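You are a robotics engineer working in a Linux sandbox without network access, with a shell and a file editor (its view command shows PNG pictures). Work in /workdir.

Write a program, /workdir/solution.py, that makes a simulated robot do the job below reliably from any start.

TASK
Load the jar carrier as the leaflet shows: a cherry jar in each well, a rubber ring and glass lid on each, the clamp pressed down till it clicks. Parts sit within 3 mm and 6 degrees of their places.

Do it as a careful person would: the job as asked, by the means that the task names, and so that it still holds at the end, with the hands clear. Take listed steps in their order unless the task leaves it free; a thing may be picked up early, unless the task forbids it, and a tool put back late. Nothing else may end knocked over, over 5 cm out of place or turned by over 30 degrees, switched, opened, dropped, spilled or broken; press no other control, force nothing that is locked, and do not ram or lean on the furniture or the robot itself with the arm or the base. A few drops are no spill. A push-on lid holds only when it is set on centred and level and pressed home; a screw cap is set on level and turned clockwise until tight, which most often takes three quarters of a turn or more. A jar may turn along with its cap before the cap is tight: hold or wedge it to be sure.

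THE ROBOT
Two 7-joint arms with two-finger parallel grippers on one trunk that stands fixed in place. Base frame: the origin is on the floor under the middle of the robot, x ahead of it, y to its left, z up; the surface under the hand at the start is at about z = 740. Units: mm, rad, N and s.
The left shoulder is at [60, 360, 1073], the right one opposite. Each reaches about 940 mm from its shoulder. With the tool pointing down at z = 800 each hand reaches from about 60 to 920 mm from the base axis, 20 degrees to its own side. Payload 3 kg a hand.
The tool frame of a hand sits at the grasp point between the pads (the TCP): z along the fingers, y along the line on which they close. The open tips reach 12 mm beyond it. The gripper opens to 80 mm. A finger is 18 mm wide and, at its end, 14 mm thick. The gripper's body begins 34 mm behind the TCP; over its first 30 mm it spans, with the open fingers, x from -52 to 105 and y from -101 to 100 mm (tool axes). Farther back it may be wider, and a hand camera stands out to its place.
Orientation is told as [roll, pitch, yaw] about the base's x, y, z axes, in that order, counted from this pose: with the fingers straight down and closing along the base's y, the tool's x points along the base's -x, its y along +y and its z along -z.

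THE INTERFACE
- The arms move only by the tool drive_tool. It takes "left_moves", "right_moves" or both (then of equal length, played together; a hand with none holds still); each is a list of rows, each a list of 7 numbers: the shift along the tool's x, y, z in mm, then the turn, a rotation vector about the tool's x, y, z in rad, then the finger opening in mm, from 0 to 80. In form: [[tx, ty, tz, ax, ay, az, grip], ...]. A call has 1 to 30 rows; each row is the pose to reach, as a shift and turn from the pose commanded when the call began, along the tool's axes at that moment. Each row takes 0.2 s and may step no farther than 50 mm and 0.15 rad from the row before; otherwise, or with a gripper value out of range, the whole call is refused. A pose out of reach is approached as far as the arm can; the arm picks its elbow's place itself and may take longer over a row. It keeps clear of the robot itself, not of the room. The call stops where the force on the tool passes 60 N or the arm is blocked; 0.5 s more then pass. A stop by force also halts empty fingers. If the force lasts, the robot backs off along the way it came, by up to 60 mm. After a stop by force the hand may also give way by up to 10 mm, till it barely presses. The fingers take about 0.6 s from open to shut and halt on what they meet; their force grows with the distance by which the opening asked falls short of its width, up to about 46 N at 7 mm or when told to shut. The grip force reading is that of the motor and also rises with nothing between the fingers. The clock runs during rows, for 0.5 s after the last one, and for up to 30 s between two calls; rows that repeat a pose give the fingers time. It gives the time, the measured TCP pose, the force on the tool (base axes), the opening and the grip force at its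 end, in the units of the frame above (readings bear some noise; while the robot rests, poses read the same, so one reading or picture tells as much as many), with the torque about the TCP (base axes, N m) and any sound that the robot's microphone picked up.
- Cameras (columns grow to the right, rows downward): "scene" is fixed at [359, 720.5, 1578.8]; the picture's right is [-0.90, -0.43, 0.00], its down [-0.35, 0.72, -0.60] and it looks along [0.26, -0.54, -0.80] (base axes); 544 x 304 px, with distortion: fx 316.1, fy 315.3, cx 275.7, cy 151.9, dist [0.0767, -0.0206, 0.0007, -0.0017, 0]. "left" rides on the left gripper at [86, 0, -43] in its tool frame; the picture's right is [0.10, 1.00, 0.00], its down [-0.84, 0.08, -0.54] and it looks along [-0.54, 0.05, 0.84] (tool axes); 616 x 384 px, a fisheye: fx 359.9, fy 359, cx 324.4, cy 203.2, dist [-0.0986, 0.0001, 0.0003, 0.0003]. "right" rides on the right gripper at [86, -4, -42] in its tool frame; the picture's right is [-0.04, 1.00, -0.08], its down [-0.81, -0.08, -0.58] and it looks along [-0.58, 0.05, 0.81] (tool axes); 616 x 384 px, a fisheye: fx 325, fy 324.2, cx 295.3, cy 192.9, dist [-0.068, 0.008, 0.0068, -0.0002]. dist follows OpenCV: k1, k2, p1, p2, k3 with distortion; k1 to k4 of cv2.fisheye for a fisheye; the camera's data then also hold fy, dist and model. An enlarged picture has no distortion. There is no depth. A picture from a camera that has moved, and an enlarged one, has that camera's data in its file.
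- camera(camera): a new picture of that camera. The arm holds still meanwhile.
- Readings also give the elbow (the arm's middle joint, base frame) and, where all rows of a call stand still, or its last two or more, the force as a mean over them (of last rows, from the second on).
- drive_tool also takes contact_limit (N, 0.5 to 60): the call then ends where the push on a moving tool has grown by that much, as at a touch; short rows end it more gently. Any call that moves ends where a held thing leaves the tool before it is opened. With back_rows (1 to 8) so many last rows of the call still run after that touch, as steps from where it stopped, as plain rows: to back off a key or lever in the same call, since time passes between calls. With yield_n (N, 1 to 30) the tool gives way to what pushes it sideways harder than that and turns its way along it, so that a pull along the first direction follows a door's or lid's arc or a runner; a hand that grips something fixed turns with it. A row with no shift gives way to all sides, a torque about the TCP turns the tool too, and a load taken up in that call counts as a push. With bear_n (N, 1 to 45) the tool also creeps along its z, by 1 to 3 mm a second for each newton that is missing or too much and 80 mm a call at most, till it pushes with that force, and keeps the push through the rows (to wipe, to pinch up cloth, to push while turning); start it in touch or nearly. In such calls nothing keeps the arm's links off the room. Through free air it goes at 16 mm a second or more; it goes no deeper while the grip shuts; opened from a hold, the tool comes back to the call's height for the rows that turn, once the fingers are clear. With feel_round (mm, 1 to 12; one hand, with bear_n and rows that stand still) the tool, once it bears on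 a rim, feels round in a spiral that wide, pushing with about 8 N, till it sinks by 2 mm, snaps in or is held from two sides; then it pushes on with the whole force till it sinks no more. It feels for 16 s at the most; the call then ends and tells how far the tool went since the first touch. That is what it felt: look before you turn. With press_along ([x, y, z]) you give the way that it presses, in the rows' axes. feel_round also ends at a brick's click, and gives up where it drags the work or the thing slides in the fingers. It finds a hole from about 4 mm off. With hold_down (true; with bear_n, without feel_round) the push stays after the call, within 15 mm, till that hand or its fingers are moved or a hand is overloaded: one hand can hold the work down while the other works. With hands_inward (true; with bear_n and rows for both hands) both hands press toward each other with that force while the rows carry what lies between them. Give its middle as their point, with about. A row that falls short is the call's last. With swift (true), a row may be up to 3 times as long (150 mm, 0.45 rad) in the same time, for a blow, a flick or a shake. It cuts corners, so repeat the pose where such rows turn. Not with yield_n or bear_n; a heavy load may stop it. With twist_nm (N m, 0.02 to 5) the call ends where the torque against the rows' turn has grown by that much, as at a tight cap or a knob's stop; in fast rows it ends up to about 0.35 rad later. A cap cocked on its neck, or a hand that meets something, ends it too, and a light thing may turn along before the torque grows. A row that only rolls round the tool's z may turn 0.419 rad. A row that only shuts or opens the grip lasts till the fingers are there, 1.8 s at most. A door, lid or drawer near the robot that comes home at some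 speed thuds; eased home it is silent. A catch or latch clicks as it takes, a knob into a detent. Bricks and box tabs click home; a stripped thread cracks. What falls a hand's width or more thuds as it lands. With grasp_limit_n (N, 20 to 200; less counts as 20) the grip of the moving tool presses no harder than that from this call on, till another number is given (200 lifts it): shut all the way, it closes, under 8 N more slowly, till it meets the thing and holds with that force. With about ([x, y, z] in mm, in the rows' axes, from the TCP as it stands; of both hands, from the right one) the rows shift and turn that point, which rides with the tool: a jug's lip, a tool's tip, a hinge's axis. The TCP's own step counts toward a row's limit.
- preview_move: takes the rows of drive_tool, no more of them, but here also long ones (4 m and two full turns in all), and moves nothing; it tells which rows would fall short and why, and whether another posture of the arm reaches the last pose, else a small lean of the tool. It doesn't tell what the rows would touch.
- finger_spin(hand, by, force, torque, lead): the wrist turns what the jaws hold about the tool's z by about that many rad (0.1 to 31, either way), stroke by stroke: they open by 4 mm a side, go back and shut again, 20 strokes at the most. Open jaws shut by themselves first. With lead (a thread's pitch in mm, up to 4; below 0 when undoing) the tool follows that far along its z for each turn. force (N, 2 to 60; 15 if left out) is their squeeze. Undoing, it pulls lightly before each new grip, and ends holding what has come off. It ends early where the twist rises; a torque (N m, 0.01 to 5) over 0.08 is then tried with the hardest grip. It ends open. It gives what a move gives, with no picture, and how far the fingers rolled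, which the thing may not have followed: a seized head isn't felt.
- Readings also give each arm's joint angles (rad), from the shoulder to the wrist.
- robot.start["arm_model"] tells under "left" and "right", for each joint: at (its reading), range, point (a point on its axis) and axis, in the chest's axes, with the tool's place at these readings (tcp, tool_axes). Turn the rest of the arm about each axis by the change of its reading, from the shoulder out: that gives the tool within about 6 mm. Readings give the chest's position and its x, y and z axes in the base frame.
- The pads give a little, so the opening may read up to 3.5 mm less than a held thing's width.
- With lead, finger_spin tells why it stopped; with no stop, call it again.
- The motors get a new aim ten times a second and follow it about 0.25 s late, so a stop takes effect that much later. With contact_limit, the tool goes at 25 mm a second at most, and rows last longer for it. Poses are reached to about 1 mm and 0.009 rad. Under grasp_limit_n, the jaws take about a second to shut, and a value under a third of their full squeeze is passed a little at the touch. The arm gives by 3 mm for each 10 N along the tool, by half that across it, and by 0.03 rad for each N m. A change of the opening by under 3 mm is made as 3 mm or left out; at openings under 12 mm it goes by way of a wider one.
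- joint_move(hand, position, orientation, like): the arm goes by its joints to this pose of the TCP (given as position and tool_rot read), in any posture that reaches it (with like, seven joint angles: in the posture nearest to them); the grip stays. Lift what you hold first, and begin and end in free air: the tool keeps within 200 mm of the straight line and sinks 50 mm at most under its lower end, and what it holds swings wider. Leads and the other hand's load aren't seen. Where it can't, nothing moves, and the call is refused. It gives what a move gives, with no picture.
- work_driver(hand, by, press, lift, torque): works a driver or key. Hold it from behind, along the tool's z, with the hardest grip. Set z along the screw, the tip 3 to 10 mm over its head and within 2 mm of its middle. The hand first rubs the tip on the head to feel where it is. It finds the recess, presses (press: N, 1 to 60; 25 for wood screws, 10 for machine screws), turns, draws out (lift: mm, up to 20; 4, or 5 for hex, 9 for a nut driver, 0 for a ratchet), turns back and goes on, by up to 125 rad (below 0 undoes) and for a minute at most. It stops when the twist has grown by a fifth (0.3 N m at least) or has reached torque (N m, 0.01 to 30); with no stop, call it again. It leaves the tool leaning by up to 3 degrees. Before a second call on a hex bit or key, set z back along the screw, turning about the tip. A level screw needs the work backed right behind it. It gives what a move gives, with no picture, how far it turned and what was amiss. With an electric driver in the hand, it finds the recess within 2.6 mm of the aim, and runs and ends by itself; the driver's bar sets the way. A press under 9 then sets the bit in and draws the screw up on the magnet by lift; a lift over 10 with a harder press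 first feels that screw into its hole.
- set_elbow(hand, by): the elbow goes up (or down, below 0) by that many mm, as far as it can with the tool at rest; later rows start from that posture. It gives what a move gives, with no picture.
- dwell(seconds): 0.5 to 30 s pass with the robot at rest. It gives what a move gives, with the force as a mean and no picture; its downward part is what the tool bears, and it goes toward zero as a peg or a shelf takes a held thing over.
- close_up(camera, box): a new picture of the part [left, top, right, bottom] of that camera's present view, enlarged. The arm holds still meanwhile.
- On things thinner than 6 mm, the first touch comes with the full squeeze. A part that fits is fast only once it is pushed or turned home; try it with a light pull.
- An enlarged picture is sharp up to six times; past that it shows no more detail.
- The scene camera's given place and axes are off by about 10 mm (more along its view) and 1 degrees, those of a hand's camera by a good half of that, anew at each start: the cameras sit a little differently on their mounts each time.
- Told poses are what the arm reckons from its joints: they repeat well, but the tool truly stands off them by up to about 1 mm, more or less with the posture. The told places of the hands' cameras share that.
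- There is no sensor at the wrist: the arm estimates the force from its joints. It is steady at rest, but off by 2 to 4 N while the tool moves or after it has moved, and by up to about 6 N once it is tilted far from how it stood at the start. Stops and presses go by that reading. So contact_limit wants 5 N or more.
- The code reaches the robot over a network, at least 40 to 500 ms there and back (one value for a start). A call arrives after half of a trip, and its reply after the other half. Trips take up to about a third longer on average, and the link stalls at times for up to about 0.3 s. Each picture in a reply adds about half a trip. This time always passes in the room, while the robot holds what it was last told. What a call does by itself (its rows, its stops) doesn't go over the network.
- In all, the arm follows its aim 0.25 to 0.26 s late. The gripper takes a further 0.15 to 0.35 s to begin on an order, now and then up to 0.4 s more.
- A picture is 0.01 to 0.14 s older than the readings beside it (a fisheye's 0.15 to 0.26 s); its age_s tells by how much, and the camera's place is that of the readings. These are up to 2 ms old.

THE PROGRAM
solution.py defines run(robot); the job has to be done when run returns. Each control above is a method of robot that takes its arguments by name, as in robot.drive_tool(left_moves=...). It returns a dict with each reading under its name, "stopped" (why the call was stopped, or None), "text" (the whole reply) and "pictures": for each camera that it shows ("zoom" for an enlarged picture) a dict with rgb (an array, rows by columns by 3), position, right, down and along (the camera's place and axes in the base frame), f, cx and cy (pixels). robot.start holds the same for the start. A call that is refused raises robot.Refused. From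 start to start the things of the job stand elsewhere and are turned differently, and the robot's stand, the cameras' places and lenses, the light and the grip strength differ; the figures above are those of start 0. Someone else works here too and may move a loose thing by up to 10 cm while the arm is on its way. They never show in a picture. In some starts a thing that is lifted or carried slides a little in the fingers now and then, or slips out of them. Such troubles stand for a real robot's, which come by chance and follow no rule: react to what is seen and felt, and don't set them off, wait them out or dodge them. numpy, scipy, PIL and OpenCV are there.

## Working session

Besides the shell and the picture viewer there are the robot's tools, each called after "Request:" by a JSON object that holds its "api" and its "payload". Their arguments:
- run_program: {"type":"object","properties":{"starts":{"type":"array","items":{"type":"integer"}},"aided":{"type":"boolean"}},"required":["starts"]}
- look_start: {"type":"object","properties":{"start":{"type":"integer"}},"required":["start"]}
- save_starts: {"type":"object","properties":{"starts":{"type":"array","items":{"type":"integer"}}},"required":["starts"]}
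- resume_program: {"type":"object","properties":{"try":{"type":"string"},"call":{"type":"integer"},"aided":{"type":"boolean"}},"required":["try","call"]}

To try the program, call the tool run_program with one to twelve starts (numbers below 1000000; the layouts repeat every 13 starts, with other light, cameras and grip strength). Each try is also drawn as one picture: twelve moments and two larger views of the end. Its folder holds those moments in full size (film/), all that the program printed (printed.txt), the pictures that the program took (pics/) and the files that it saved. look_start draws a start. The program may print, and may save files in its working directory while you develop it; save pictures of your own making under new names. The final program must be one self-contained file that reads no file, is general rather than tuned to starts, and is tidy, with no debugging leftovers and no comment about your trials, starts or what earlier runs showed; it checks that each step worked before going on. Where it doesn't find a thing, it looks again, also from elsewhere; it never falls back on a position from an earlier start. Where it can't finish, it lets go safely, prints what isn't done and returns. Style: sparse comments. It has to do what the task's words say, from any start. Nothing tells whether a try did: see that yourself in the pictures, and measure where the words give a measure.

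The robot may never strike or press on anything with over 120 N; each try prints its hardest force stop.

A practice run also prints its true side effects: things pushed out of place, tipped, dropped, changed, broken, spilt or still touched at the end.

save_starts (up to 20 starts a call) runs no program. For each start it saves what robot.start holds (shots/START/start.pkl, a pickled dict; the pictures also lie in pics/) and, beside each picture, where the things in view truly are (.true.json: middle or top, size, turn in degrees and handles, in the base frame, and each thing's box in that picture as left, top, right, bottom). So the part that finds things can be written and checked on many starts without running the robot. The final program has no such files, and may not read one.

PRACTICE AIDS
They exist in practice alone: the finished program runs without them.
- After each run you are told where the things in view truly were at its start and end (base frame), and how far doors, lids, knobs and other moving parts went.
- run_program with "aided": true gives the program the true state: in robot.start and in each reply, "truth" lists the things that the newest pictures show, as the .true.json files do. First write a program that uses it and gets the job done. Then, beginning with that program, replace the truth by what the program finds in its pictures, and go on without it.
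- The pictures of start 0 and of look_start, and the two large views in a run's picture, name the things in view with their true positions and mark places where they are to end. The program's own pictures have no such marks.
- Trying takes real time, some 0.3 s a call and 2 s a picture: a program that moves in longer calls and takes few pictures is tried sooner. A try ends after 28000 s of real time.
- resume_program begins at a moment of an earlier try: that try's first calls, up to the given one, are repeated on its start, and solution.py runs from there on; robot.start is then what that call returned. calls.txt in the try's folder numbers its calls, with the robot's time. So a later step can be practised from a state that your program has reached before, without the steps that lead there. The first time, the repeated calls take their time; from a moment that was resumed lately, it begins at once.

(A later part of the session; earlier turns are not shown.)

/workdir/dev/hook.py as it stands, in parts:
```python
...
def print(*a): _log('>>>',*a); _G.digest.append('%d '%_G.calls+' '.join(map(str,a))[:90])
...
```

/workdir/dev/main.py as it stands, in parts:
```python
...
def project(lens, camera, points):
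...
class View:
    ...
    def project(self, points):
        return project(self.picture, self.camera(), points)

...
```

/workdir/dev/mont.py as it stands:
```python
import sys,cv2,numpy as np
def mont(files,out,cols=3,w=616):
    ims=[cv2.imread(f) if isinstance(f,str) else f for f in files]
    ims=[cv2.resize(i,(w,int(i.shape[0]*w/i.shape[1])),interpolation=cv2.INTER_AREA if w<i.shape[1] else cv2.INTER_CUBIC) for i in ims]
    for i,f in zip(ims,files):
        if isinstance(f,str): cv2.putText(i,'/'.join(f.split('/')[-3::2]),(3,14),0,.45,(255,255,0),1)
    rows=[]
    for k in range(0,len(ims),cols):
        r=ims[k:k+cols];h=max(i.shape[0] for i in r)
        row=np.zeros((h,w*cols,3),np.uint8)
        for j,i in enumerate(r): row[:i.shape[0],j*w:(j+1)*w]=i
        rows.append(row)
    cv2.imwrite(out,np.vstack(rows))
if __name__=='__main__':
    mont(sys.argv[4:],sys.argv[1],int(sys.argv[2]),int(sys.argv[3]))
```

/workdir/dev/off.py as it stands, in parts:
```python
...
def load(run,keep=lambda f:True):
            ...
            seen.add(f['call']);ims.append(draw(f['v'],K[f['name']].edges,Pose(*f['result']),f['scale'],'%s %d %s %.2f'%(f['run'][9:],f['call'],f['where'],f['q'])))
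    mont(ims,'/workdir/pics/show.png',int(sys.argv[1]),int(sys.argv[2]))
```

Request:
{"api": "run_program", "payload": {"starts": [100,101,102,103,104,105,106,107,108,109,110,111]}}

```text
start 100: the program ran to its end; ended at 746 s after 340 calls; force stops 0; side effects: none; picture: runs/019_start100/film.png
truly, at the start (base frame, mm): jar carrier middle [741.0, 218.0, 803.0], turned -88.0 degrees; cherry jar middle [502.0, 355.0, 777.0], turned -80.0 degrees; rubber ring middle [504.0, 248.0, 743.0], turned 36.0 degrees; glass lid middle [575.0, -97.0, 748.0], turned -59.0 degrees; cherry jar middle [460.0, 527.0, 777.0], turned -77.0 degrees; rubber ring middle [517.0, 165.0, 743.0], turned -152.0 degrees; glass lid middle [544.0, -167.0, 748.0], turned -168.0 degrees; cherry jar middle [573.0, 440.0, 777.0], turned -20.0 degrees; rubber ring middle [849.0, -212.0, 743.0], turned 18.0 degrees; glass lid middle [683.0, -274.0, 748.0], turned -86.0 degrees; cherry jar middle [634.0, 601.0, 777.0], turned -106.0 degrees; rubber ring middle [859.0, 10.0, 743.0], turned -174.0 degrees; glass lid middle [687.0, -99.0, 748.0], turned -96.0 degrees; lid clamp middle [755.0, 476.0, 755.0], turned -77.0 degrees; ring stand middle [655.0, 3.0, 752.0], turned -88.0 degrees
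truly, at the end (base frame, mm): jar carrier middle [741.0, 218.0, 803.0], turned -88.0 degrees; cherry jar middle [788.0, 175.0, 782.0], turned -92.0 degrees; rubber ring middle [700.0, 171.0, 810.0], turned 8.0 degrees; glass lid middle [783.0, 262.0, 819.0], turned -57.0 degrees; cherry jar middle [696.0, 260.0, 782.0], turned -165.0 degrees; rubber ring middle [788.0, 175.0, 810.0], turned -165.0 degrees; glass lid middle [699.0, 171.0, 819.0], turned 45.0 degrees; cherry jar middle [783.0, 263.0, 782.0], turned 27.0 degrees; rubber ring middle [696.0, 260.0, 810.0], turned -7.0 degrees; glass lid middle [697.0, 260.0, 819.0], turned -84.0 degrees; cherry jar middle [699.0, 172.0, 782.0], turned 16.0 degrees; rubber ring middle [783.0, 263.0, 810.0], turned -166.0 degrees; glass lid middle [788.0, 174.0, 819.0], turned -109.0 degrees; lid clamp middle [741.0, 218.0, 841.0], turned -88.0 degrees
336 The carrier is loaded and the clamp has clicked.

start 101: the program ran to its end; ended at 714 s after 316 calls; force stops 0; side effects: none; picture: runs/019_start101/film.png
truly, at the start (base frame, mm): jar carrier middle [750.0, 64.0, 808.0], turned -19.0 degrees; cherry jar middle [809.0, 411.0, 783.0], turned -154.0 degrees; rubber ring middle [499.0, -152.0, 749.0], turned 55.0 degrees; glass lid middle [564.0, -196.0, 754.0], turned 157.0 degrees; cherry jar middle [569.0, 189.0, 783.0], turned -13.0 degrees; rubber ring middle [600.0, -405.0, 749.0], turned 44.0 degrees; glass lid middle [449.0, -251.0, 754.0], turned -15.0 degrees; cherry jar middle [558.0, 105.0, 783.0], turned -129.0 degrees; rubber ring middle [734.0, -430.0, 749.0], turned -63.0 degrees; glass lid middle [555.0, 34.0, 754.0], turned -126.0 degrees; cherry jar middle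 [712.0, 220.0, 783.0], turned -23.0 degrees; rubber ring middle [831.0, -354.0, 749.0], turned -108.0 degrees; glass lid middle [848.0, -175.0, 754.0], turned -3.0 degrees; lid clamp middle [813.0, 264.0, 761.0], turned -102.0 degrees; ring stand middle [605.0, -77.0, 758.0], turned -100.0 degrees
truly, at the end (base frame, mm): jar carrier middle [750.0, 65.0, 808.0], turned -19.0 degrees; cherry jar middle [694.0, 38.0, 788.0], turned -128.0 degrees; rubber ring middle [806.0, 92.0, 815.0], turned 127.0 degrees; glass lid middle [723.0, 120.0, 824.0], turned 167.0 degrees; cherry jar middle [722.0, 121.0, 788.0], turned 58.0 degrees; rubber ring middle [723.0, 121.0, 815.0], turned -165.0 degrees; glass lid middle [694.0, 37.0, 824.0], turned 25.0 degrees; cherry jar middle [777.0, 9.0, 788.0], turned 167.0 degrees; rubber ring middle [694.0, 38.0, 815.0], turned -172.0 degrees; glass lid middle [806.0, 92.0, 824.0], turned -146.0 degrees; cherry jar middle [806.0, 92.0, 788.0], turned -42.0 degrees; rubber ring middle [777.0, 9.0, 815.0], turned -155.0 degrees; glass lid middle [777.0, 8.0, 824.0], turned -7.0 degrees; lid clamp middle [750.0, 65.0, 845.0], turned -109.0 degrees
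312 The carrier is loaded and the clamp has clicked.

start 102: the program ran to its end; ended at 834 s after 382 calls; force stops 0; side effects: none; picture: runs/019_start102/film.png
truly, at the start (base frame, mm): jar carrier middle [668.0, 144.0, 812.0], turned -77.0 degrees; cherry jar middle [462.0, 360.0, 786.0], turned -145.0 degrees; rubber ring middle [678.0, -269.0, 751.0], turned 142.0 degrees; glass lid middle [502.0, 105.0, 757.0], turned -51.0 degrees; cherry jar middle [463.0, 246.0, 786.0], turned -40.0 degrees; rubber ring middle [666.0, -143.0, 751.0], turned -116.0 degrees; glass lid middle [433.0, -178.0, 757.0], turned -80.0 degrees; cherry jar middle [577.0, 323.0, 786.0], turned 75.0 degrees; rubber ring middle [846.0, -130.0, 751.0], turned 114.0 degrees; glass lid middle [549.0, -160.0, 757.0], turned -39.0 degrees; cherry jar middle [505.0, 481.0, 786.0], turned 51.0 degrees; rubber ring middle [829.0, -219.0, 751.0], turned 167.0 degrees; glass lid middle [499.0, -342.0, 757.0], turned 134.0 degrees; lid clamp middle [674.0, 490.0, 764.0], turned 23.0 degrees; ring stand middle [520.0, -22.0, 760.0], turned -101.0 degrees
truly, at the end (base frame, mm): jar carrier middle [668.0, 144.0, 812.0], turned -77.0 degrees; cherry jar middle [635.0, 90.0, 791.0], turned -27.0 degrees; rubber ring middle [615.0, 178.0, 819.0], turned -21.0 degrees; glass lid middle [721.0, 110.0, 828.0], turned -52.0 degrees; cherry jar middle [702.0, 198.0, 791.0], turned -132.0 degrees; rubber ring middle [722.0, 111.0, 819.0], turned -47.0 degrees; glass lid middle [635.0, 90.0, 828.0], turned -66.0 degrees; cherry jar middle [722.0, 111.0, 791.0], turned 73.0 degrees; rubber ring middle [702.0, 198.0, 819.0], turned 100.0 degrees; glass lid middle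 [702.0, 198.0, 828.0], turned -25.0 degrees; cherry jar middle [615.0, 178.0, 791.0], turned -10.0 degrees; rubber ring middle [635.0, 90.0, 819.0], turned -165.0 degrees; glass lid middle [615.0, 178.0, 828.0], turned 133.0 degrees; lid clamp middle [668.0, 144.0, 850.0], turned 14.0 degrees
147 reseat; 237 Setback: the fingers did not get round the lid; 378 The carrier is loaded and the clamp has clicked.

start 103: the program ran to its end; ended at 648 s after 316 calls; force stops 0; side effects: none; picture: runs/019_start103/film.png
truly, at the start (base frame, mm): jar carrier middle [513.0, 396.0, 799.0], turned -64.0 degrees; cherry jar middle [403.0, 555.0, 772.0], turned -83.0 degrees; rubber ring middle [400.0, 116.0, 736.0], turned 13.0 degrees; glass lid middle [769.0, 164.0, 742.0], turned 92.0 degrees; cherry jar middle [393.0, 750.0, 772.0], turned 81.0 degrees; rubber ring middle [652.0, -43.0, 736.0], turned 66.0 degrees; glass lid middle [555.0, -82.0, 742.0], turned 147.0 degrees; cherry jar middle [328.0, 503.0, 772.0], turned -69.0 degrees; rubber ring middle [390.0, 252.0, 736.0], turned 82.0 degrees; glass lid middle [601.0, 58.0, 742.0], turned 18.0 degrees; cherry jar middle [366.0, 351.0, 772.0], turned -63.0 degrees; rubber ring middle [550.0, 553.0, 736.0], turned 66.0 degrees; glass lid middle [491.0, 45.0, 742.0], turned 95.0 degrees; lid clamp middle [545.0, 713.0, 749.0], turned 76.0 degrees; ring stand middle [555.0, 203.0, 745.0], turned -77.0 degrees; leaflet middle [839.0, 553.0, 865.0], turned -67.0 degrees
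truly, at the end (base frame, mm): jar carrier middle [513.0, 396.0, 799.0], turned -64.0 degrees; cherry jar middle [535.0, 457.0, 778.0], turned 167.0 degrees; rubber ring middle [492.0, 335.0, 807.0], turned 11.0 degrees; glass lid middle [576.0, 375.0, 816.0], turned 132.0 degrees; cherry jar middle [452.0, 418.0, 778.0], turned 16.0 degrees; rubber ring middle [451.0, 418.0, 807.0], turned 93.0 degrees; glass lid middle [452.0, 419.0, 816.0], turned 173.0 degrees; cherry jar middle [492.0, 334.0, 778.0], turned 47.0 degrees; rubber ring middle [535.0, 457.0, 807.0], turned 118.0 degrees; glass lid middle [534.0, 456.0, 816.0], turned 44.0 degrees; cherry jar middle [576.0, 375.0, 778.0], turned -98.0 degrees; rubber ring middle [576.0, 375.0, 807.0], turned -13.0 degrees; glass lid middle [492.0, 335.0, 816.0], turned 16.0 degrees; lid clamp middle [513.0, 396.0, 838.0], turned 116.0 degrees
69 Setback: the jar is not where it was; 312 The carrier is loaded and the clamp has clicked.

start 104: the program ran to its end; ended at 827 s after 433 calls; force stops 0; side effects: none; picture: runs/019_start104/film.png
truly, at the start (base frame, mm): jar carrier middle [717.0, 199.0, 800.0], turned -82.0 degrees; cherry jar middle [516.0, 208.0, 775.0], turned -97.0 degrees; rubber ring middle [497.0, -17.0, 746.0], turned -39.0 degrees; glass lid middle [758.0, -131.0, 746.0], turned -152.0 degrees; cherry jar middle [557.0, 378.0, 775.0], turned 20.0 degrees; rubber ring middle [867.0, 145.0, 741.0], turned 7.0 degrees; glass lid middle [603.0, -104.0, 746.0], turned 91.0 degrees; cherry jar middle [663.0, 451.0, 775.0], turned -78.0 degrees; rubber ring middle [531.0, -204.0, 741.0], turned 127.0 degrees; glass lid middle [841.0, 70.0, 746.0], turned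 96.0 degrees; cherry jar middle [630.0, 551.0, 775.0], turned -97.0 degrees; rubber ring middle [692.0, -260.0, 741.0], turned 86.0 degrees; glass lid middle [789.0, -250.0, 746.0], turned 124.0 degrees; lid clamp middle [902.0, 448.0, 753.0], turned 75.0 degrees; ring stand middle [665.0, 4.0, 751.0], turned -91.0 degrees
truly, at the end (base frame, mm): jar carrier middle [720.0, 199.0, 800.0], turned -82.0 degrees; cherry jar middle [769.0, 161.0, 780.0], turned -105.0 degrees; rubber ring middle [758.0, 247.0, 807.0], turned 45.0 degrees; glass lid middle [682.0, 150.0, 815.0], turned 36.0 degrees; cherry jar middle [758.0, 247.0, 780.0], turned 73.0 degrees; rubber ring middle [769.0, 161.0, 807.0], turned -157.0 degrees; glass lid middle [759.0, 247.0, 815.0], turned 54.0 degrees; cherry jar middle [683.0, 150.0, 780.0], turned 35.0 degrees; rubber ring middle [682.0, 150.0, 807.0], turned 128.0 degrees; glass lid middle [769.0, 160.0, 815.0], turned -166.0 degrees; cherry jar middle [672.0, 236.0, 780.0], turned 166.0 degrees; rubber ring middle [672.0, 235.0, 807.0], turned 78.0 degrees; glass lid middle [672.0, 235.0, 815.0], turned 132.0 degrees; lid clamp middle [720.0, 199.0, 837.0], turned 97.0 degrees
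165 Setback: the ring is not in the fingers; 224 reseat; 429 The carrier is loaded and the clamp has clicked.

start 105: the program ran to its end; ended at 720 s after 333 calls; force stops 0; side effects: none; picture: runs/019_start105/film.png
truly, at the start (base frame, mm): jar carrier middle [513.0, 199.0, 804.0], turned -69.0 degrees; cherry jar middle [359.0, 371.0, 778.0], turned 95.0 degrees; rubber ring middle [362.0, -38.0, 742.0], turned -117.0 degrees; glass lid middle [349.0, 177.0, 748.0], turned -72.0 degrees; cherry jar middle [316.0, 470.0, 778.0], turned 139.0 degrees; rubber ring middle [442.0, -109.0, 742.0], turned 60.0 degrees; glass lid middle [561.0, -206.0, 748.0], turned 16.0 degrees; cherry jar middle [687.0, 276.0, 778.0], turned -162.0 degrees; rubber ring middle [751.0, -20.0, 742.0], turned -157.0 degrees; glass lid middle [730.0, -129.0, 748.0], turned -97.0 degrees; cherry jar middle [551.0, 407.0, 778.0], turned -86.0 degrees; rubber ring middle [911.0, -178.0, 742.0], turned -48.0 degrees; glass lid middle [527.0, -117.0, 748.0], turned 68.0 degrees; lid clamp middle [545.0, 551.0, 755.0], turned -88.0 degrees; leaflet middle [833.0, 324.0, 870.0], turned -81.0 degrees; ring stand middle [531.0, 13.0, 751.0], turned -80.0 degrees
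truly, at the end (base frame, mm): jar carrier middle [513.0, 199.0, 804.0], turned -69.0 degrees; cherry jar middle [487.0, 141.0, 783.0], turned -4.0 degrees; rubber ring middle [572.0, 173.0, 812.0], turned -107.0 degrees; glass lid middle [349.0, 177.0, 748.0], turned -72.0 degrees; cherry jar middle [453.0, 224.0, 783.0], turned -34.0 degrees; rubber ring middle [539.0, 258.0, 812.0], turned 21.0 degrees; glass lid middle [561.0, -206.0, 748.0], turned 16.0 degrees; cherry jar middle [571.0, 173.0, 783.0], turned -141.0 degrees; rubber ring middle [487.0, 141.0, 812.0], turned -132.0 degrees; glass lid middle [730.0, -129.0, 748.0], turned -97.0 degrees; cherry jar middle [539.0, 258.0, 783.0], turned 175.0 degrees; rubber ring middle [816.0, 111.0, 745.0], turned -57.0 degrees; glass lid middle [527.0, -117.0, 748.0], turned 68.0 degrees; lid clamp middle [545.0, 551.0, 755.0], turned -88.0 degrees
207 Setback: the ring is not in the fingers; 235 Setback: no ring is in sight; 260 Setback: no ring is in sight; 285 Setback: no ring is in sight; 307 Setback: no ring is in sight; 332 Setback: no ring is in sight; 332 Stopped after too many setbacks. Not loaded: 1 x ring, 4 x lid, 1 x clamp.

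start 106: the program ran to its end; ended at 637 s after 332 calls; force stops 0; side effects: none; picture: runs/019_start106/film.png
truly, at the start (base frame, mm): jar carrier middle [575.0, 301.0, 794.0], turned -87.0 degrees; cherry jar middle [339.0, 418.0, 768.0], turned -157.0 degrees; rubber ring middle [543.0, -166.0, 735.0], turned 180.0 degrees; glass lid middle [405.0, 193.0, 740.0], turned -90.0 degrees; cherry jar middle [368.0, 628.0, 768.0], turned -18.0 degrees; rubber ring middle [735.0, -123.0, 735.0], turned -13.0 degrees; glass lid middle [507.0, -104.0, 740.0], turned -170.0 degrees; cherry jar middle [421.0, 474.0, 768.0], turned -52.0 degrees; rubber ring middle [636.0, -184.0, 735.0], turned -131.0 degrees; glass lid middle [660.0, 19.0, 740.0], turned 64.0 degrees; cherry jar middle [364.0, 320.0, 768.0], turned 96.0 degrees; rubber ring middle [860.0, -30.0, 735.0], turned -24.0 degrees; glass lid middle [501.0, -15.0, 740.0], turned 19.0 degrees; lid clamp middle [558.0, 540.0, 747.0], turned -78.0 degrees; ring stand middle [527.0, 103.0, 744.0], turned -71.0 degrees; leaflet middle [862.0, 306.0, 856.0], turned -85.0 degrees
truly, at the end (base frame, mm): jar carrier middle [576.0, 303.0, 794.0], turned -87.0 degrees; cherry jar middle [536.0, 257.0, 773.0], turned 21.0 degrees; rubber ring middle [536.0, 257.0, 801.0], turned -178.0 degrees; glass lid middle [620.0, 262.0, 809.0], turned -102.0 degrees; cherry jar middle [530.0, 344.0, 773.0], turned 30.0 degrees; rubber ring middle [616.0, 349.0, 801.0], turned -12.0 degrees; glass lid middle [530.0, 345.0, 809.0], turned -164.0 degrees; cherry jar middle [617.0, 349.0, 773.0], turned -49.0 degrees; rubber ring middle [530.0, 344.0, 801.0], turned -141.0 degrees; glass lid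 middle [617.0, 349.0, 809.0], turned 38.0 degrees; cherry jar middle [621.0, 262.0, 773.0], turned 174.0 degrees; rubber ring middle [621.0, 262.0, 801.0], turned -132.0 degrees; glass lid middle [535.0, 256.0, 809.0], turned 97.0 degrees; lid clamp middle [576.0, 303.0, 831.0], turned -87.0 degrees
237 reseat; 328 The carrier is loaded and the clamp has clicked.

start 107: the program ran to its end; ended at 714 s after 349 calls; force stops 0; side effects: none; picture: runs/019_start107/film.png
truly, at the start (base frame, mm): jar carrier middle [622.0, 295.0, 793.0], turned 1.0 degrees; cherry jar middle [433.0, 382.0, 767.0], turned -132.0 degrees; rubber ring middle [416.0, 301.0, 732.0], turned -146.0 degrees; glass lid middle [458.0, -17.0, 737.0], turned -6.0 degrees; cherry jar middle [470.0, 518.0, 767.0], turned -109.0 degrees; rubber ring middle [767.0, -5.0, 732.0], turned -26.0 degrees; glass lid middle [386.0, 13.0, 737.0], turned 13.0 degrees; cherry jar middle [429.0, 680.0, 767.0], turned 25.0 degrees; rubber ring middle [505.0, -187.0, 732.0], turned 78.0 degrees; glass lid middle [542.0, 1.0, 737.0], turned -145.0 degrees; cherry jar middle [524.0, 704.0, 767.0], turned -164.0 degrees; rubber ring middle [402.0, 205.0, 732.0], turned 146.0 degrees; glass lid middle [623.0, -59.0, 737.0], turned 135.0 degrees; lid clamp middle [697.0, 574.0, 745.0], turned 106.0 degrees; ring stand middle [554.0, 115.0, 741.0], turned 97.0 degrees; leaflet middle [883.0, 309.0, 864.0], turned -87.0 degrees
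truly, at the end (base frame, mm): jar carrier middle [622.0, 295.0, 793.0], turned 1.0 degrees; cherry jar middle [668.0, 251.0, 772.0], turned -76.0 degrees; rubber ring middle [668.0, 251.0, 800.0], turned -99.0 degrees; glass lid middle [667.0, 341.0, 809.0], turned 54.0 degrees; cherry jar middle [666.0, 341.0, 772.0], turned -41.0 degrees; rubber ring middle [577.0, 250.0, 800.0], turned 4.0 degrees; glass lid middle [577.0, 340.0, 809.0], turned 14.0 degrees; cherry jar middle [577.0, 340.0, 772.0], turned -64.0 degrees; rubber ring middle [577.0, 340.0, 800.0], turned 62.0 degrees; glass lid middle [668.0, 252.0, 809.0], turned -99.0 degrees; cherry jar middle [578.0, 250.0, 772.0], turned 137.0 degrees; rubber ring middle [666.0, 341.0, 800.0], turned -139.0 degrees; glass lid middle [578.0, 251.0, 809.0], turned 136.0 degrees; lid clamp middle [622.0, 295.0, 831.0], turned 91.0 degrees
87 Setback: the jar is not in the fingers; 252 reseat; 345 The carrier is loaded and the clamp has clicked.

start 108: the program ran to its end; ended at 785 s after 408 calls; force stops 0; side effects: none; picture: runs/019_start108/film.png
truly, at the start (base frame, mm): jar carrier middle [516.0, 239.0, 803.0], turned -83.0 degrees; cherry jar middle [322.0, 365.0, 778.0], turned 159.0 degrees; rubber ring middle [548.0, -60.0, 743.0], turned -13.0 degrees; glass lid middle [389.0, 111.0, 749.0], turned 60.0 degrees; cherry jar middle [388.0, 441.0, 778.0], turned 7.0 degrees; rubber ring middle [860.0, -23.0, 743.0], turned 64.0 degrees; glass lid middle [544.0, -166.0, 749.0], turned -144.0 degrees; cherry jar middle [322.0, 577.0, 778.0], turned -4.0 degrees; rubber ring middle [669.0, -104.0, 743.0], turned 138.0 degrees; glass lid middle [454.0, -42.0, 749.0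], turned 157.0 degrees; cherry jar middle [657.0, 438.0, 778.0], turned -21.0 degrees; rubber ring middle [330.0, 220.0, 743.0], turned 68.0 degrees; glass lid middle [715.0, 82.0, 749.0], turned -162.0 degrees; lid clamp middle [481.0, 581.0, 756.0], turned 172.0 degrees; ring stand middle [519.0, 53.0, 752.0], turned 101.0 degrees; leaflet middle [870.0, 302.0, 865.0], turned -76.0 degrees
truly, at the end (base frame, mm): jar carrier middle [516.0, 239.0, 803.0], turned -83.0 degrees; cherry jar middle [479.0, 190.0, 783.0], turned 0.0 degrees; rubber ring middle [555.0, 289.0, 810.0], turned -51.0 degrees; glass lid middle [565.0, 200.0, 819.0], turned 67.0 degrees; cherry jar middle [565.0, 201.0, 783.0], turned 0.0 degrees; rubber ring middle [467.0, 277.0, 810.0], turned 4.0 degrees; glass lid middle [467.0, 277.0, 819.0], turned -136.0 degrees; cherry jar middle [467.0, 277.0, 783.0], turned 49.0 degrees; rubber ring middle [479.0, 190.0, 810.0], turned 143.0 degrees; glass lid middle [479.0, 190.0, 819.0], turned 150.0 degrees; cherry jar middle [555.0, 288.0, 783.0], turned -120.0 degrees; rubber ring middle [565.0, 201.0, 810.0], turned 42.0 degrees; glass lid middle [555.0, 288.0, 819.0], turned -155.0 degrees; lid clamp middle [516.0, 239.0, 841.0], turned 97.0 degrees
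76 Setback: the fingers did not get round the jar; 404 The carrier is loaded and the clamp has clicked.

start 109: the program ran to its end; ended at 632 s after 302 calls; force stops 0; side effects: none; picture: runs/019_start109/film.png
truly, at the start (base frame, mm): jar carrier middle [582.0, 362.0, 810.0], turned -99.0 degrees; cherry jar middle [408.0, 399.0, 783.0], turned -3.0 degrees; rubber ring middle [347.0, 42.0, 746.0], turned 42.0 degrees; glass lid middle [391.0, 252.0, 752.0], turned 117.0 degrees; cherry jar middle [295.0, 561.0, 783.0], turned 158.0 degrees; rubber ring middle [480.0, -204.0, 746.0], turned -49.0 degrees; glass lid middle [462.0, -78.0, 752.0], turned -90.0 degrees; cherry jar middle [424.0, 510.0, 783.0], turned -33.0 degrees; rubber ring middle [577.0, 24.0, 746.0], turned 66.0 degrees; glass lid middle [554.0, -101.0, 752.0], turned -45.0 degrees; cherry jar middle [363.0, 661.0, 783.0], turned -67.0 degrees; rubber ring middle [764.0, 124.0, 746.0], turned 102.0 degrees; glass lid middle [688.0, 23.0, 752.0], turned 98.0 degrees; lid clamp middle [534.0, 697.0, 760.0], turned 89.0 degrees; ring stand middle [534.0, 166.0, 757.0], turned -72.0 degrees; leaflet middle [849.0, 425.0, 880.0], turned -81.0 degrees
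truly, at the end (base frame, mm): jar carrier middle [582.0, 362.0, 810.0], turned -99.0 degrees; cherry jar middle [636.0, 401.0, 788.0], turned 33.0 degrees; rubber ring middle [544.0, 415.0, 818.0], turned -25.0 degrees; glass lid middle [636.0, 402.0, 827.0], turned 64.0 degrees; cherry jar middle [544.0, 415.0, 788.0], turned -121.0 degrees; rubber ring middle [529.0, 323.0, 818.0], turned -58.0 degrees; glass lid middle [543.0, 415.0, 827.0], turned -24.0 degrees; cherry jar middle [621.0, 308.0, 788.0], turned -12.0 degrees; rubber ring middle [621.0, 309.0, 818.0], turned 44.0 degrees; glass lid middle [529.0, 324.0, 827.0], turned -39.0 degrees; cherry jar middle [529.0, 323.0, 788.0], turned -1.0 degrees; rubber ring middle [636.0, 402.0, 818.0], turned 93.0 degrees; glass lid middle [621.0, 308.0, 827.0], turned 89.0 degrees; lid clamp middle [582.0, 362.0, 850.0], turned 81.0 degrees
298 The carrier is loaded and the clamp has clicked.

start 110: the program ran to its end; ended at 850 s after 450 calls; force stops 0; side effects: none; picture: runs/019_start110/film.png
truly, at the start (base frame, mm): jar carrier middle [499.0, 311.0, 805.0], turned -94.0 degrees; cherry jar middle [439.0, 473.0, 779.0], turned -155.0 degrees; rubber ring middle [390.0, -10.0, 744.0], turned -179.0 degrees; glass lid middle [340.0, 242.0, 750.0], turned -23.0 degrees; cherry jar middle [287.0, 572.0, 779.0], turned 30.0 degrees; rubber ring middle [694.0, 160.0, 744.0], turned -149.0 degrees; glass lid middle [450.0, -144.0, 750.0], turned 105.0 degrees; cherry jar middle [374.0, 580.0, 779.0], turned 101.0 degrees; rubber ring middle [761.0, 92.0, 744.0], turned 88.0 degrees; glass lid middle [506.0, 1.0, 750.0], turned -139.0 degrees; cherry jar middle [323.0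, 351.0, 779.0], turned 82.0 degrees; rubber ring middle [650.0, 433.0, 744.0], turned -148.0 degrees; glass lid middle [615.0, 0.0, 750.0], turned -58.0 degrees; lid clamp middle [603.0, 575.0, 757.0], turned -68.0 degrees; leaflet middle [838.0, 363.0, 867.0], turned -78.0 degrees; ring stand middle [506.0, 112.0, 753.0], turned -74.0 degrees
truly, at the end (base frame, mm): jar carrier middle [486.0, 310.0, 805.0], turned -93.0 degrees; cherry jar middle [532.0, 352.0, 784.0], turned -123.0 degrees; rubber ring middle [442.0, 358.0, 813.0], turned -123.0 degrees; glass lid middle [532.0, 352.0, 821.0], turned -27.0 degrees; cherry jar middle [438.0, 268.0, 784.0], turned 87.0 degrees; rubber ring middle [527.0, 263.0, 813.0], turned -152.0 degrees; glass lid middle [437.0, 268.0, 821.0], turned 101.0 degrees; cherry jar middle [442.0, 357.0, 784.0], turned -157.0 degrees; rubber ring middle [437.0, 268.0, 813.0], turned 85.0 degrees; glass lid middle [527.0, 263.0, 821.0], turned -159.0 degrees; cherry jar middle [527.0, 263.0, 784.0], turned 3.0 degrees; rubber ring middle [532.0, 352.0, 813.0], turned -117.0 degrees; glass lid middle [442.0, 358.0, 821.0], turned -62.0 degrees; lid clamp middle [486.0, 310.0, 844.0], turned 177.0 degrees
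308 slid clamp [  0.4  -0.1 -16.2]; 366 Setback: the clamp did not go home; 446 The carrier is loaded and the clamp has clicked.

start 111: the program ran to its end; ended at 1929 s after 820 calls; force stops 0; side effects: none; picture: runs/019_start111/film.png
truly, at the start (base frame, mm): jar carrier middle [686.0, 149.0, 796.0], turned -99.0 degrees; cherry jar middle [511.0, 238.0, 769.0], turned -55.0 degrees; rubber ring middle [826.0, -25.0, 732.0], turned 172.0 degrees; glass lid middle [665.0, -276.0, 738.0], turned -23.0 degrees; cherry jar middle [522.0, 376.0, 769.0], turned 118.0 degrees; rubber ring middle [760.0, -110.0, 732.0], turned -80.0 degrees; glass lid middle [482.0, -119.0, 738.0], turned -64.0 degrees; cherry jar middle [636.0, 355.0, 769.0], turned -84.0 degrees; rubber ring middle [717.0, -206.0, 732.0], turned -141.0 degrees; glass lid middle [656.0, -116.0, 738.0], turned -106.0 degrees; cherry jar middle [555.0, 508.0, 769.0], turned 40.0 degrees; rubber ring middle [842.0, -197.0, 732.0], turned -126.0 degrees; glass lid middle [568.0, -239.0, 738.0], turned 99.0 degrees; lid clamp middle [889.0, 432.0, 745.0], turned 2.0 degrees; ring stand middle [630.0, -11.0, 742.0], turned -94.0 degrees
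truly, at the end (base frame, mm): jar carrier middle [661.0, 171.0, 796.0], turned -99.0 degrees; cherry jar middle [714.0, 210.0, 774.0], turned -65.0 degrees; rubber ring middle [713.0, 211.0, 804.0], turned -172.0 degrees; glass lid middle [606.0, 132.0, 813.0], turned -2.0 degrees; cherry jar middle [621.0, 225.0, 774.0], turned -161.0 degrees; rubber ring middle [699.0, 117.0, 804.0], turned -150.0 degrees; glass lid middle [698.0, 117.0, 813.0], turned -88.0 degrees; cherry jar middle [699.0, 117.0, 774.0], turned -34.0 degrees; rubber ring middle [620.0, 226.0, 804.0], turned 17.0 degrees; glass lid middle [713.0, 211.0, 813.0], turned -70.0 degrees; cherry jar middle [606.0, 133.0, 774.0], turned 106.0 degrees; rubber ring middle [605.0, 133.0, 804.0], turned -123.0 degrees; glass lid middle [620.0, 225.0, 813.0], turned -75.0 degrees; lid clamp middle [630.0, 390.0, 745.0], turned -15.0 degrees
378 Setback: the clamp did not go home; 478 Setback: the clamp did not go home; 575 Setback: the clamp did not go home; 676 Setback: the clamp did not go home; 716 Setback: the clamp is not in the fingers; 813 Setback: the clamp did not go home; 813 Stopped after too many setbacks. Not loaded: 1 x clamp.
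```

```bash
cd /workdir/runs; sed -n '/load clamp/,$p' 019_start111/log.txt | cut -c1-135 | head -34; echo ...; grep -n -B6 -A1 'not in the fingers' 019_start111/log.txt | cut -c1-150; echo ==== 110; sed -n '/load clamp/,$p' 019_start110/log.txt | grep -v stock | cut -c1-125 | awk 'NR<24 || NR>44'
```

```text
[292 645s] load clamp None
   fit 295 inspect clamp q 0.97 moved [-1.6  4.2  0.9] at [888.4 431.7 746.5] tilt 0.0
[295 654s] pick clamp[888. 432. 731.] left cost 45 lean 20
   lower 298 left 0.4 xy [ 0.5 -0.2] z 17.8 F [-0.3, -0.6, -1.0] stopped in row 9 (
   -> w 28.8 rot [   0.2   20.3 -162.7]
[301 672s] set_down left 
   fit 303 check_hold clamp q 0.69 moved [-0.   0.1  0.6] at [824.7 404.8 786.4] tilt 0.5
   lower 304 left 1.0 xy [0.8 0.2] z 18.9 F [0.4, -0.5, 0.4] stopped in row 23 
   fit 309 inspect clamp q 0.91 moved [0.1 1.4 0.8] at [825.1 406.4 746.5] tilt 0.0
   fit 312 inspect clamp q 0.95 moved [0.1 0.1 0.9] at [825.2 406.6 746.6] tilt 0.0
[312 692s] pick clamp[825. 407. 731.] left cost 2 lean 0
   lower 315 left -0.2 xy [ 0.6 -0.1] z 15.2 F [0.9, -0.1, 0.7] stopped in row 7 (
   -> w 30.1 rot [   0.1    0.2 -112.8]
[318 710s] put left None
   fit 320 check_hold clamp q 0.68 moved [-0.2  0.5  1.5] at [687.2 147.9 914. ] tilt 0.6
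   fit 321 check_seat carrier q 0.90 moved [0.  0.8 0.4] at [686.3 148.8 797.3] tilt 0.0
   ! 323 stopped in row 27 (left hand): the force on the tool changed by as much as was asked; the commanded pose now lies on the row's
   lower 323 left 0.7 xy [-0.  -0.3] z 107.2 F [1.0, -1.2, -4.6] stopped in row 27 
[323 723s] press left
   lower 324 left 0.0 xy [ 0.5 -0.2] z 107.2 F [-1.1, 0.1, -0.4] stopped in row 12 
   lower 326 left 0.0 xy [0.2 0.1] z 107.2 F [-1.3, 0.4, 1.4] stopped in row 17 
   lower 328 left -0.7 xy [ 0.6 -0.4] z 106.6 F [1.2, 1.0, -0.2] stopped in row 20 
   lower 330 left -0.2 xy [ 1.3 -0.2] z 106.2 F [-2.7, 1.0, 1.7] stopped in row 19 
   lower 332 left 0.3 xy [ 3.1 -1.5] z 106.6 F [-3.9, 0.1, 4.2] stopped in row 21 
   ! 334 None ['heard: pop']
   fit 335 check_hold clamp q 0.68 moved [-0.   0.   1.2] at [687.1 149.1 913.4] tilt 0.3
   fit 336 check_seat carrier q 0.93 moved [-0.1  0.6  0.4] at [686.2 149.4 797.3] tilt 0.0
   ! 338 stopped in row 26 (left hand): the force on the tool changed by as much as was asked; the commanded pose now lies on the row's
   lower 338 left 0.7 xy [-0.1 -0.3] z 106.4 F [2.6, -1.4, -6.1] stopped in row 26 
[338 762s] press left
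   lower 339 left 0.0 xy [ 0.4 -0.1] z 106.4 F [1.8, -0.7, -1.9] stopped in row 12 
   lower 341 left 0.0 xy [-0.3  0. ] z 106.4 F [3.4, -1.6, -0.9] stopped in row 17 
   lower 343 left 0.0 xy [0.9 0.2] z 106.4 F [2.8, -2.6, -0.7] stopped in row 19 
   lower 345 left 0.2 xy [ 2.4 -0.7] z 106.5 F [0.6, -1.9, 0.2] stopped in row 21 
...
387-   stock clamp(585,370) carrier(666,166) table 730.5 scale 1.079 []
388-[704 1651s] load clamp None
389-   fit 707 inspect clamp q 0.89 moved [0.  5.2 0.5] at [585.  375.2 746.1] tilt 0.0
390-   fit 710 inspect clamp q 0.89 moved [-0.   0.4  0.7] at [585.  375.6 746.4] tilt 0.0
391-[710 1662s] pick clamp[585. 376. 731.] left cost 6 lean 0
392-   lower 713 left -0.3 xy [-0.2  0.4] z 15.1 F [0.9, -1.1, 1.0] stopped in row 8 (
393:>>> Setback: the clamp is not in the fingers
394-   fit 723 check_carrier carrier q 0.93 moved [0.1 0.6 0.6] at [666.2 167.2 797.5] tilt 0.0
==== 110
[294 532s] load clamp None
   fit 297 inspect clamp q 0.85 moved [ 3.1  0.  -0.4] at [603.1 575.  756.9] tilt 0.0
   fit 300 inspect clamp q 0.84 moved [ 1.8 -0.6 -0.6] at [602.9 574.9 756.7] tilt 0.0
[300 539s] pick clamp[603. 575. 743.] left cost 0 lean 0
   lower 303 left -0.0 xy [-0.   0.5] z 15.0 F [-0.6, -0.5, 0.3] stopped in row 7 (
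   -> w 28.3 rot [ 0.1  0.2 22. ]
[306 555s] put left None
   fit 308 check_hold clamp q 0.63 moved [  0.4  -0.1 -16.2] at [500.2 310.9 900.5] tilt 0.2
>>> slid clamp [  0.4  -0.1 -16.2]
   fit 309 check_seat carrier q 0.85 moved [-2.  -4.3  0.4] at [497.2 308.1 806.3] tilt 0.0
   ! 311 stopped in row 25 (left hand): the force on the tool changed by as much as was asked; the commanded pose now lies on
   lower 311 left -1.2 xy [ 0.2 -0.2] z 117.8 F [0.8, 0.9, 0.6] stopped in row 25 
[311 566s] press left
   lower 312 left 0.2 xy [0.8 0. ] z 117.9 F [0.1, 1.6, 4.1] stopped in row 11 
   lower 314 left -2.6 xy [ 1.1 -0.5] z 115.2 F [1.5, 3.7, 2.0] stopped in row 16 
   lower 316 left 0.0 xy [3.8 0.3] z 115.1 F [-1.0, 4.7, 1.9] stopped in row 16 
   lower 318 left -0.1 xy [3.5 0. ] z 115.1 F [-1.9, 1.7, 3.4] stopped in row 17 
   lower 320 left 0.0 xy [4.  0.3] z 115.1 F [-1.2, 5.4, 3.9] stopped in row 17 
   ! 322 None ['heard: pop']
   fit 323 check_hold clamp q 0.68 moved [-0.7 -0.1  3. ] at [497.  307.5 920.1] tilt 0.5
   fit 324 check_seat carrier q 0.80 moved [-1.8  0.   0.4] at [495.4 308.1 806.3] tilt 0.0
   ! 326 stopped in row 26 (left hand): the force on the tool changed by as much as was asked; the commanded pose now lies on
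   lower 326 left -1.0 xy [ 0.4 -0.3] z 115.3 F [1.2, 1.7, -1.4] stopped in row 26 
   lower 356 left -0.9 xy [ 0.3 -0.2] z 115.2 F [-0.1, 1.0, -2.2] stopped in row 26 
[356 665s] press left
   lower 357 left 0.1 xy [ 0.9 -0.5] z 115.3 F [-0.7, 1.6, 2.0] stopped in row 11 
   lower 359 left 0.0 xy [0.1 0.3] z 115.3 F [-0.1, 0.5, 2.1] stopped in row 14 
   lower 361 left -0.2 xy [1.5 0.2] z 115.1 F [1.2, 4.2, 4.3] stopped in row 16 
   lower 363 left 0.0 xy [ 3.8 -0.3] z 115.2 F [-1.0, 5.0, 4.0] stopped in row 17 
   lower 365 left 0.1 xy [ 3.5 -0.7] z 115.2 F [-0.6, 3.4, 4.1] stopped in row 16 
>>> Setback: the clamp did not go home
[366 687s] set_down left
   ! 367 None ['heard: pop']
   fit 368 check_hold clamp q 0.72 moved [-0.2 -0.2  0.3] at [584.8 509.6 796.2] tilt 0.3
   lower 369 left -1.3 xy [0.5 0.1] z 28.5 F [0.8, 1.3, 3.6] stopped in row 22 
   fit 376 check_carrier carrier q 0.84 moved [-3.2  0.3 -0.1] at [486.8 307.9 805.8] tilt 0.0
[397 739s] load clamp None
   fit 400 inspect clamp q 0.85 moved [ 2.4 -0.1 -0.7] at [584.9 509.9 756.6] tilt 0.0
[400 744s] pick clamp[585. 510. 743.] left cost 0 lean 0
   lower 403 left -0.3 xy [1.1 0.2] z 14.8 F [0.3, 2.3, 2.6] stopped in row 7 (
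   -> w 28.7 rot [0.1 0.2 0.1]
[406 760s] put left None
   fit 408 check_hold clamp q 0.72 moved [ 0.2  0.3 -1. ] at [485.5 307.9 916.9] tilt 0.2
   fit 409 check_seat carrier q 0.88 moved [0.8 0.5 0.3] at [487.6 308.4 806.2] tilt 0.0
   ! 411 stopped in row 26 (left hand): the force on the tool changed by as much as was asked; the commanded pose now lies on
   lower 411 left -1.0 xy [ 0.  -0.8] z 102.5 F [2.4, 1.3, 1.3] stopped in row 26 
[411 772s] press left
   lower 412 left 0.1 xy [0.7 0. ] z 102.6 F [1.3, 1.1, 1.7] stopped in row 10 
   lower 414 left 0.0 xy [0.  0.3] z 102.6 F [2.9, 0.9, 0.4] stopped in row 13 
   lower 416 left -0.1 xy [ 2.6 -0.7] z 102.6 F [-0.4, 1.4, 3.0] stopped in row 15 
   lower 418 left -0.3 xy [3. 0.] z 102.4 F [-1.9, 1.4, 2.1] stopped in row 16 
   lower 420 left 0.0 xy [ 3.9 -0.4] z 102.3 F [-1.7, 2.5, 4.3] stopped in row 17 
   ! 422 None ['heard: pop']
   fit 423 check_hold clamp q 0.72 moved [-0.5  0.4  0.2] at [487.7 308.4 917.9] tilt 0.5
   fit 424 check_seat carrier q 0.92 moved [-1.4  0.4  0.2] at [486.1 308.8 806.1] tilt 0.0
   ! 426 stopped in row 25 (left hand): the force on the tool changed by as much as was asked; the commanded pose now lies on
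   lower 426 left -0.8 xy [ 0.1 -0.5] z 102.4 F [1.6, 1.4, -0.8] stopped in row 25 
[426 804s] press left
   lower 427 left 0.1 xy [0.5 0.2] z 102.5 F [0.8, 1.4, 2.3] stopped in row 10 
   lower 429 left -0.2 xy [0.  0.1] z 102.3 F [0.4, 2.7, 2.8] stopped in row 13 
   lower 431 left 0.1 xy [ 1.  -0.9] z 102.4 F [1.8, 1.2, 5.8] stopped in row 16 
   lower 433 left -0.2 xy [1.6 0.6] z 102.3 F [0.1, 1.4, 2.0] stopped in row 16 
   lower 435 left 0.1 xy [ 2.5 -0.7] z 102.4 F [-1.0, 3.1, 7.5] stopped in row 16 
   ! 437 None ['heard: pop']
   fit 438 check_hold clamp q 0.71 moved [-0.3  0.1  0.5] at [486.3 308.3 917.6] tilt 0.4
   fit 439 check_seat carrier q 0.90 moved [-0.8  0.5  0.4] at [485.3 309.3 806.3] tilt 0.0
   lower 441 left 0.2 xy [ 0.1 -0.4] z 103.5 F [0.5, -0.5, 2.3] stopped in row 25 
[441 835s] press left
   ! 442 stopped in row 11 (left hand): the force on the tool changed by as much as was asked; the commanded pose now lies on
   lower 442 left -1.3 xy [0.7 0. ] z 102.2 F [2.2, 2.5, 3.9] stopped in row 11 
   fit 446 check_seated clamp q 0.80 moved [ 0.5  0.7 -1. ] at [485.8 310.  842.7] tilt 0.0
>>> The carrier is loaded and the clamp has clicked.
cpu 20 real 1882
```

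```bash
cd /workdir/runs; grep -B12 -A4 'not in the fingers' 019_start105/log.txt | cut -c1-200; sed -n 203,209p 019_start105/calls.txt | cut -c1-200; ls 019_start105/film; for s in 102 108; do grep -B4 -A0 'did not get round' 019_start$s/log.txt | cut -c1-150;  grep -A7 'did not get round' 019_start$s/log.txt | tail -3| cut -c1-150; done
```

```text
[188 425s] pick ring[ 911. -178.  741.] right cost 56 lean 29
   lower 190 left -0.3 xy [ 0.4 -0.2] z 14.1 F [0.4, -1.9, 1.6] stopped in row 14 
   -> w 4.7 rot [  0.  29. 165.]
[193 438s] set_down right 
   fit 195 check_hold ring q 1.00 moved [ 0.6 -0.3 -1.4] at [810.4 -74.8 781.9] tilt 4.3
   lower 196 left -1.6 xy [0.7 0.9] z 15.4 F [0.7, -0.4, 0.6] stopped in row 24 
   fit 201 inspect ring q 1.00 moved [0.2 0.3 0.3] at [810.2 -74.7 743.1] tilt 0.0
[201 456s] pick ring[810. -75. 741.] right cost 5 lean 0
   lower 203 left -0.4 xy [ 0.4 -0.8] z 11.6 F [1.5, 1.4, 1.6] stopped in row 15 
   -> w 5.9 rot [-0.1  0.2 90. ]
[206 470s] put right 1
   ! 207 stopped in row 14 (right hand): the held thing left the tool; the commanded pose is now the measured one ['heard: thud']
>>> Setback: the ring is not in the fingers
   fit 214 check_carrier carrier q 0.94 moved [-1.1 -0.3  0.2] at [511.4 198.1 805.2] tilt 0.0
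[235 525s] take_stock 
   stock clamp(545,555) lid(725,-127) lid(527,-117) lid(560,-205) lid(350,175) carrier(511,198) table 741.2 scale 1.036 []
[235 525s] load ring 1
203 464.4 s drive_tool
204 465.8 s drive_tool
205 468.2 s drive_tool
206 469.5 s drive_tool
207 473.3 s drive_tool
208 475.0 s drive_tool
209 476.9 s drive_tool
00_0s.png
01_29s.png
02_70s.png
03_100s.png
04_126s.png
05_162s.png
06_227s.png
07_292s.png
08_368s.png
09_456s.png
10_629s.png
11_720s.png
[228 498s] load lid 3
   fit 234 inspect lid q 0.97 moved [ 4.1 -0.3  0.8] at [501.6 104.7 757.9] tilt 0.0
[234 514s] pick lid[502. 105. 750.] left cost 1 lean 0
   lower 236 left 14.3 xy [0.3 0.1] z 26.3 F [-0.2, -0.4, 2.5] stopped in row 9 (
>>> Setback: the fingers did not get round the lid
   fit 268 inspect lid q 0.99 moved [0.2 3.4 0.7] at [515.2 165.9 757.7] tilt 0.0
[268 580s] pick lid[515. 166. 750.] left cost 1 lean 0
   lower 270 left 0.0 xy [0. 0.] z 12.0 F [2.2, 0.2, 1.0] stopped in row 24 
[68 134s] load jar 3
   fit 74 inspect jar q 0.98 moved [1.4 1.2 0.4] at [321.4 363.7 778.4] tilt 0.0
[74 147s] pick jar[321. 364. 742.] left cost 12 lean 14
   lower 76 left 25.5 xy [ 0.1 -0.2] z 85.4 F [0.6, 1.9, -2.0] stopped in row 4 (
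>>> Setback: the fingers did not get round the jar
   fit 104 inspect jar q 0.99 moved [ 0.8  3.  -0.4] at [388.3 440.5 777.5] tilt 0.0
[104 195s] pick jar[388. 440. 742.] left cost 0 lean 0
   lower 106 left -0.2 xy [-0.2  0. ] z 58.1 F [-0.5, -1.1, 0.6] 
```

```bash
cd /workdir/dev; cat > t_sv.py <<'EOF'
from off import *
run,idx=sys.argv[1],[int(i) for i in sys.argv[2].split(',')];P=np.array(list(map(float,sys.argv[3].split(','))))
F=list(load(run,lambda f:f['name']=='survey'));ims=[]
for i in idx:
    for j,v in enumerate(F[i]['V']):
        u=v.project(P);im=np.ascontiguousarray(v.picture['rgb'][...,::-1])
        if 10<u[0]<606 and 10<u[1]<374:
            c=cv2.getRectSubPix(im,(130,100),tuple(map(float,u)));c=cv2.resize(c,None,fx=2,fy=2,interpolation=cv2.INTER_CUBIC);cv2.putText(c,'%d.%d'%(i,j),(4,20),0,.6,(255,255,0),2);ims.append(c)
print(len(F),len(ims));mont(ims[:10],'/workdir/pics/show.png',5,260)
EOF
python t_sv.py 019_start105 2,3,4 816,111,745
```

```text
7 24
```

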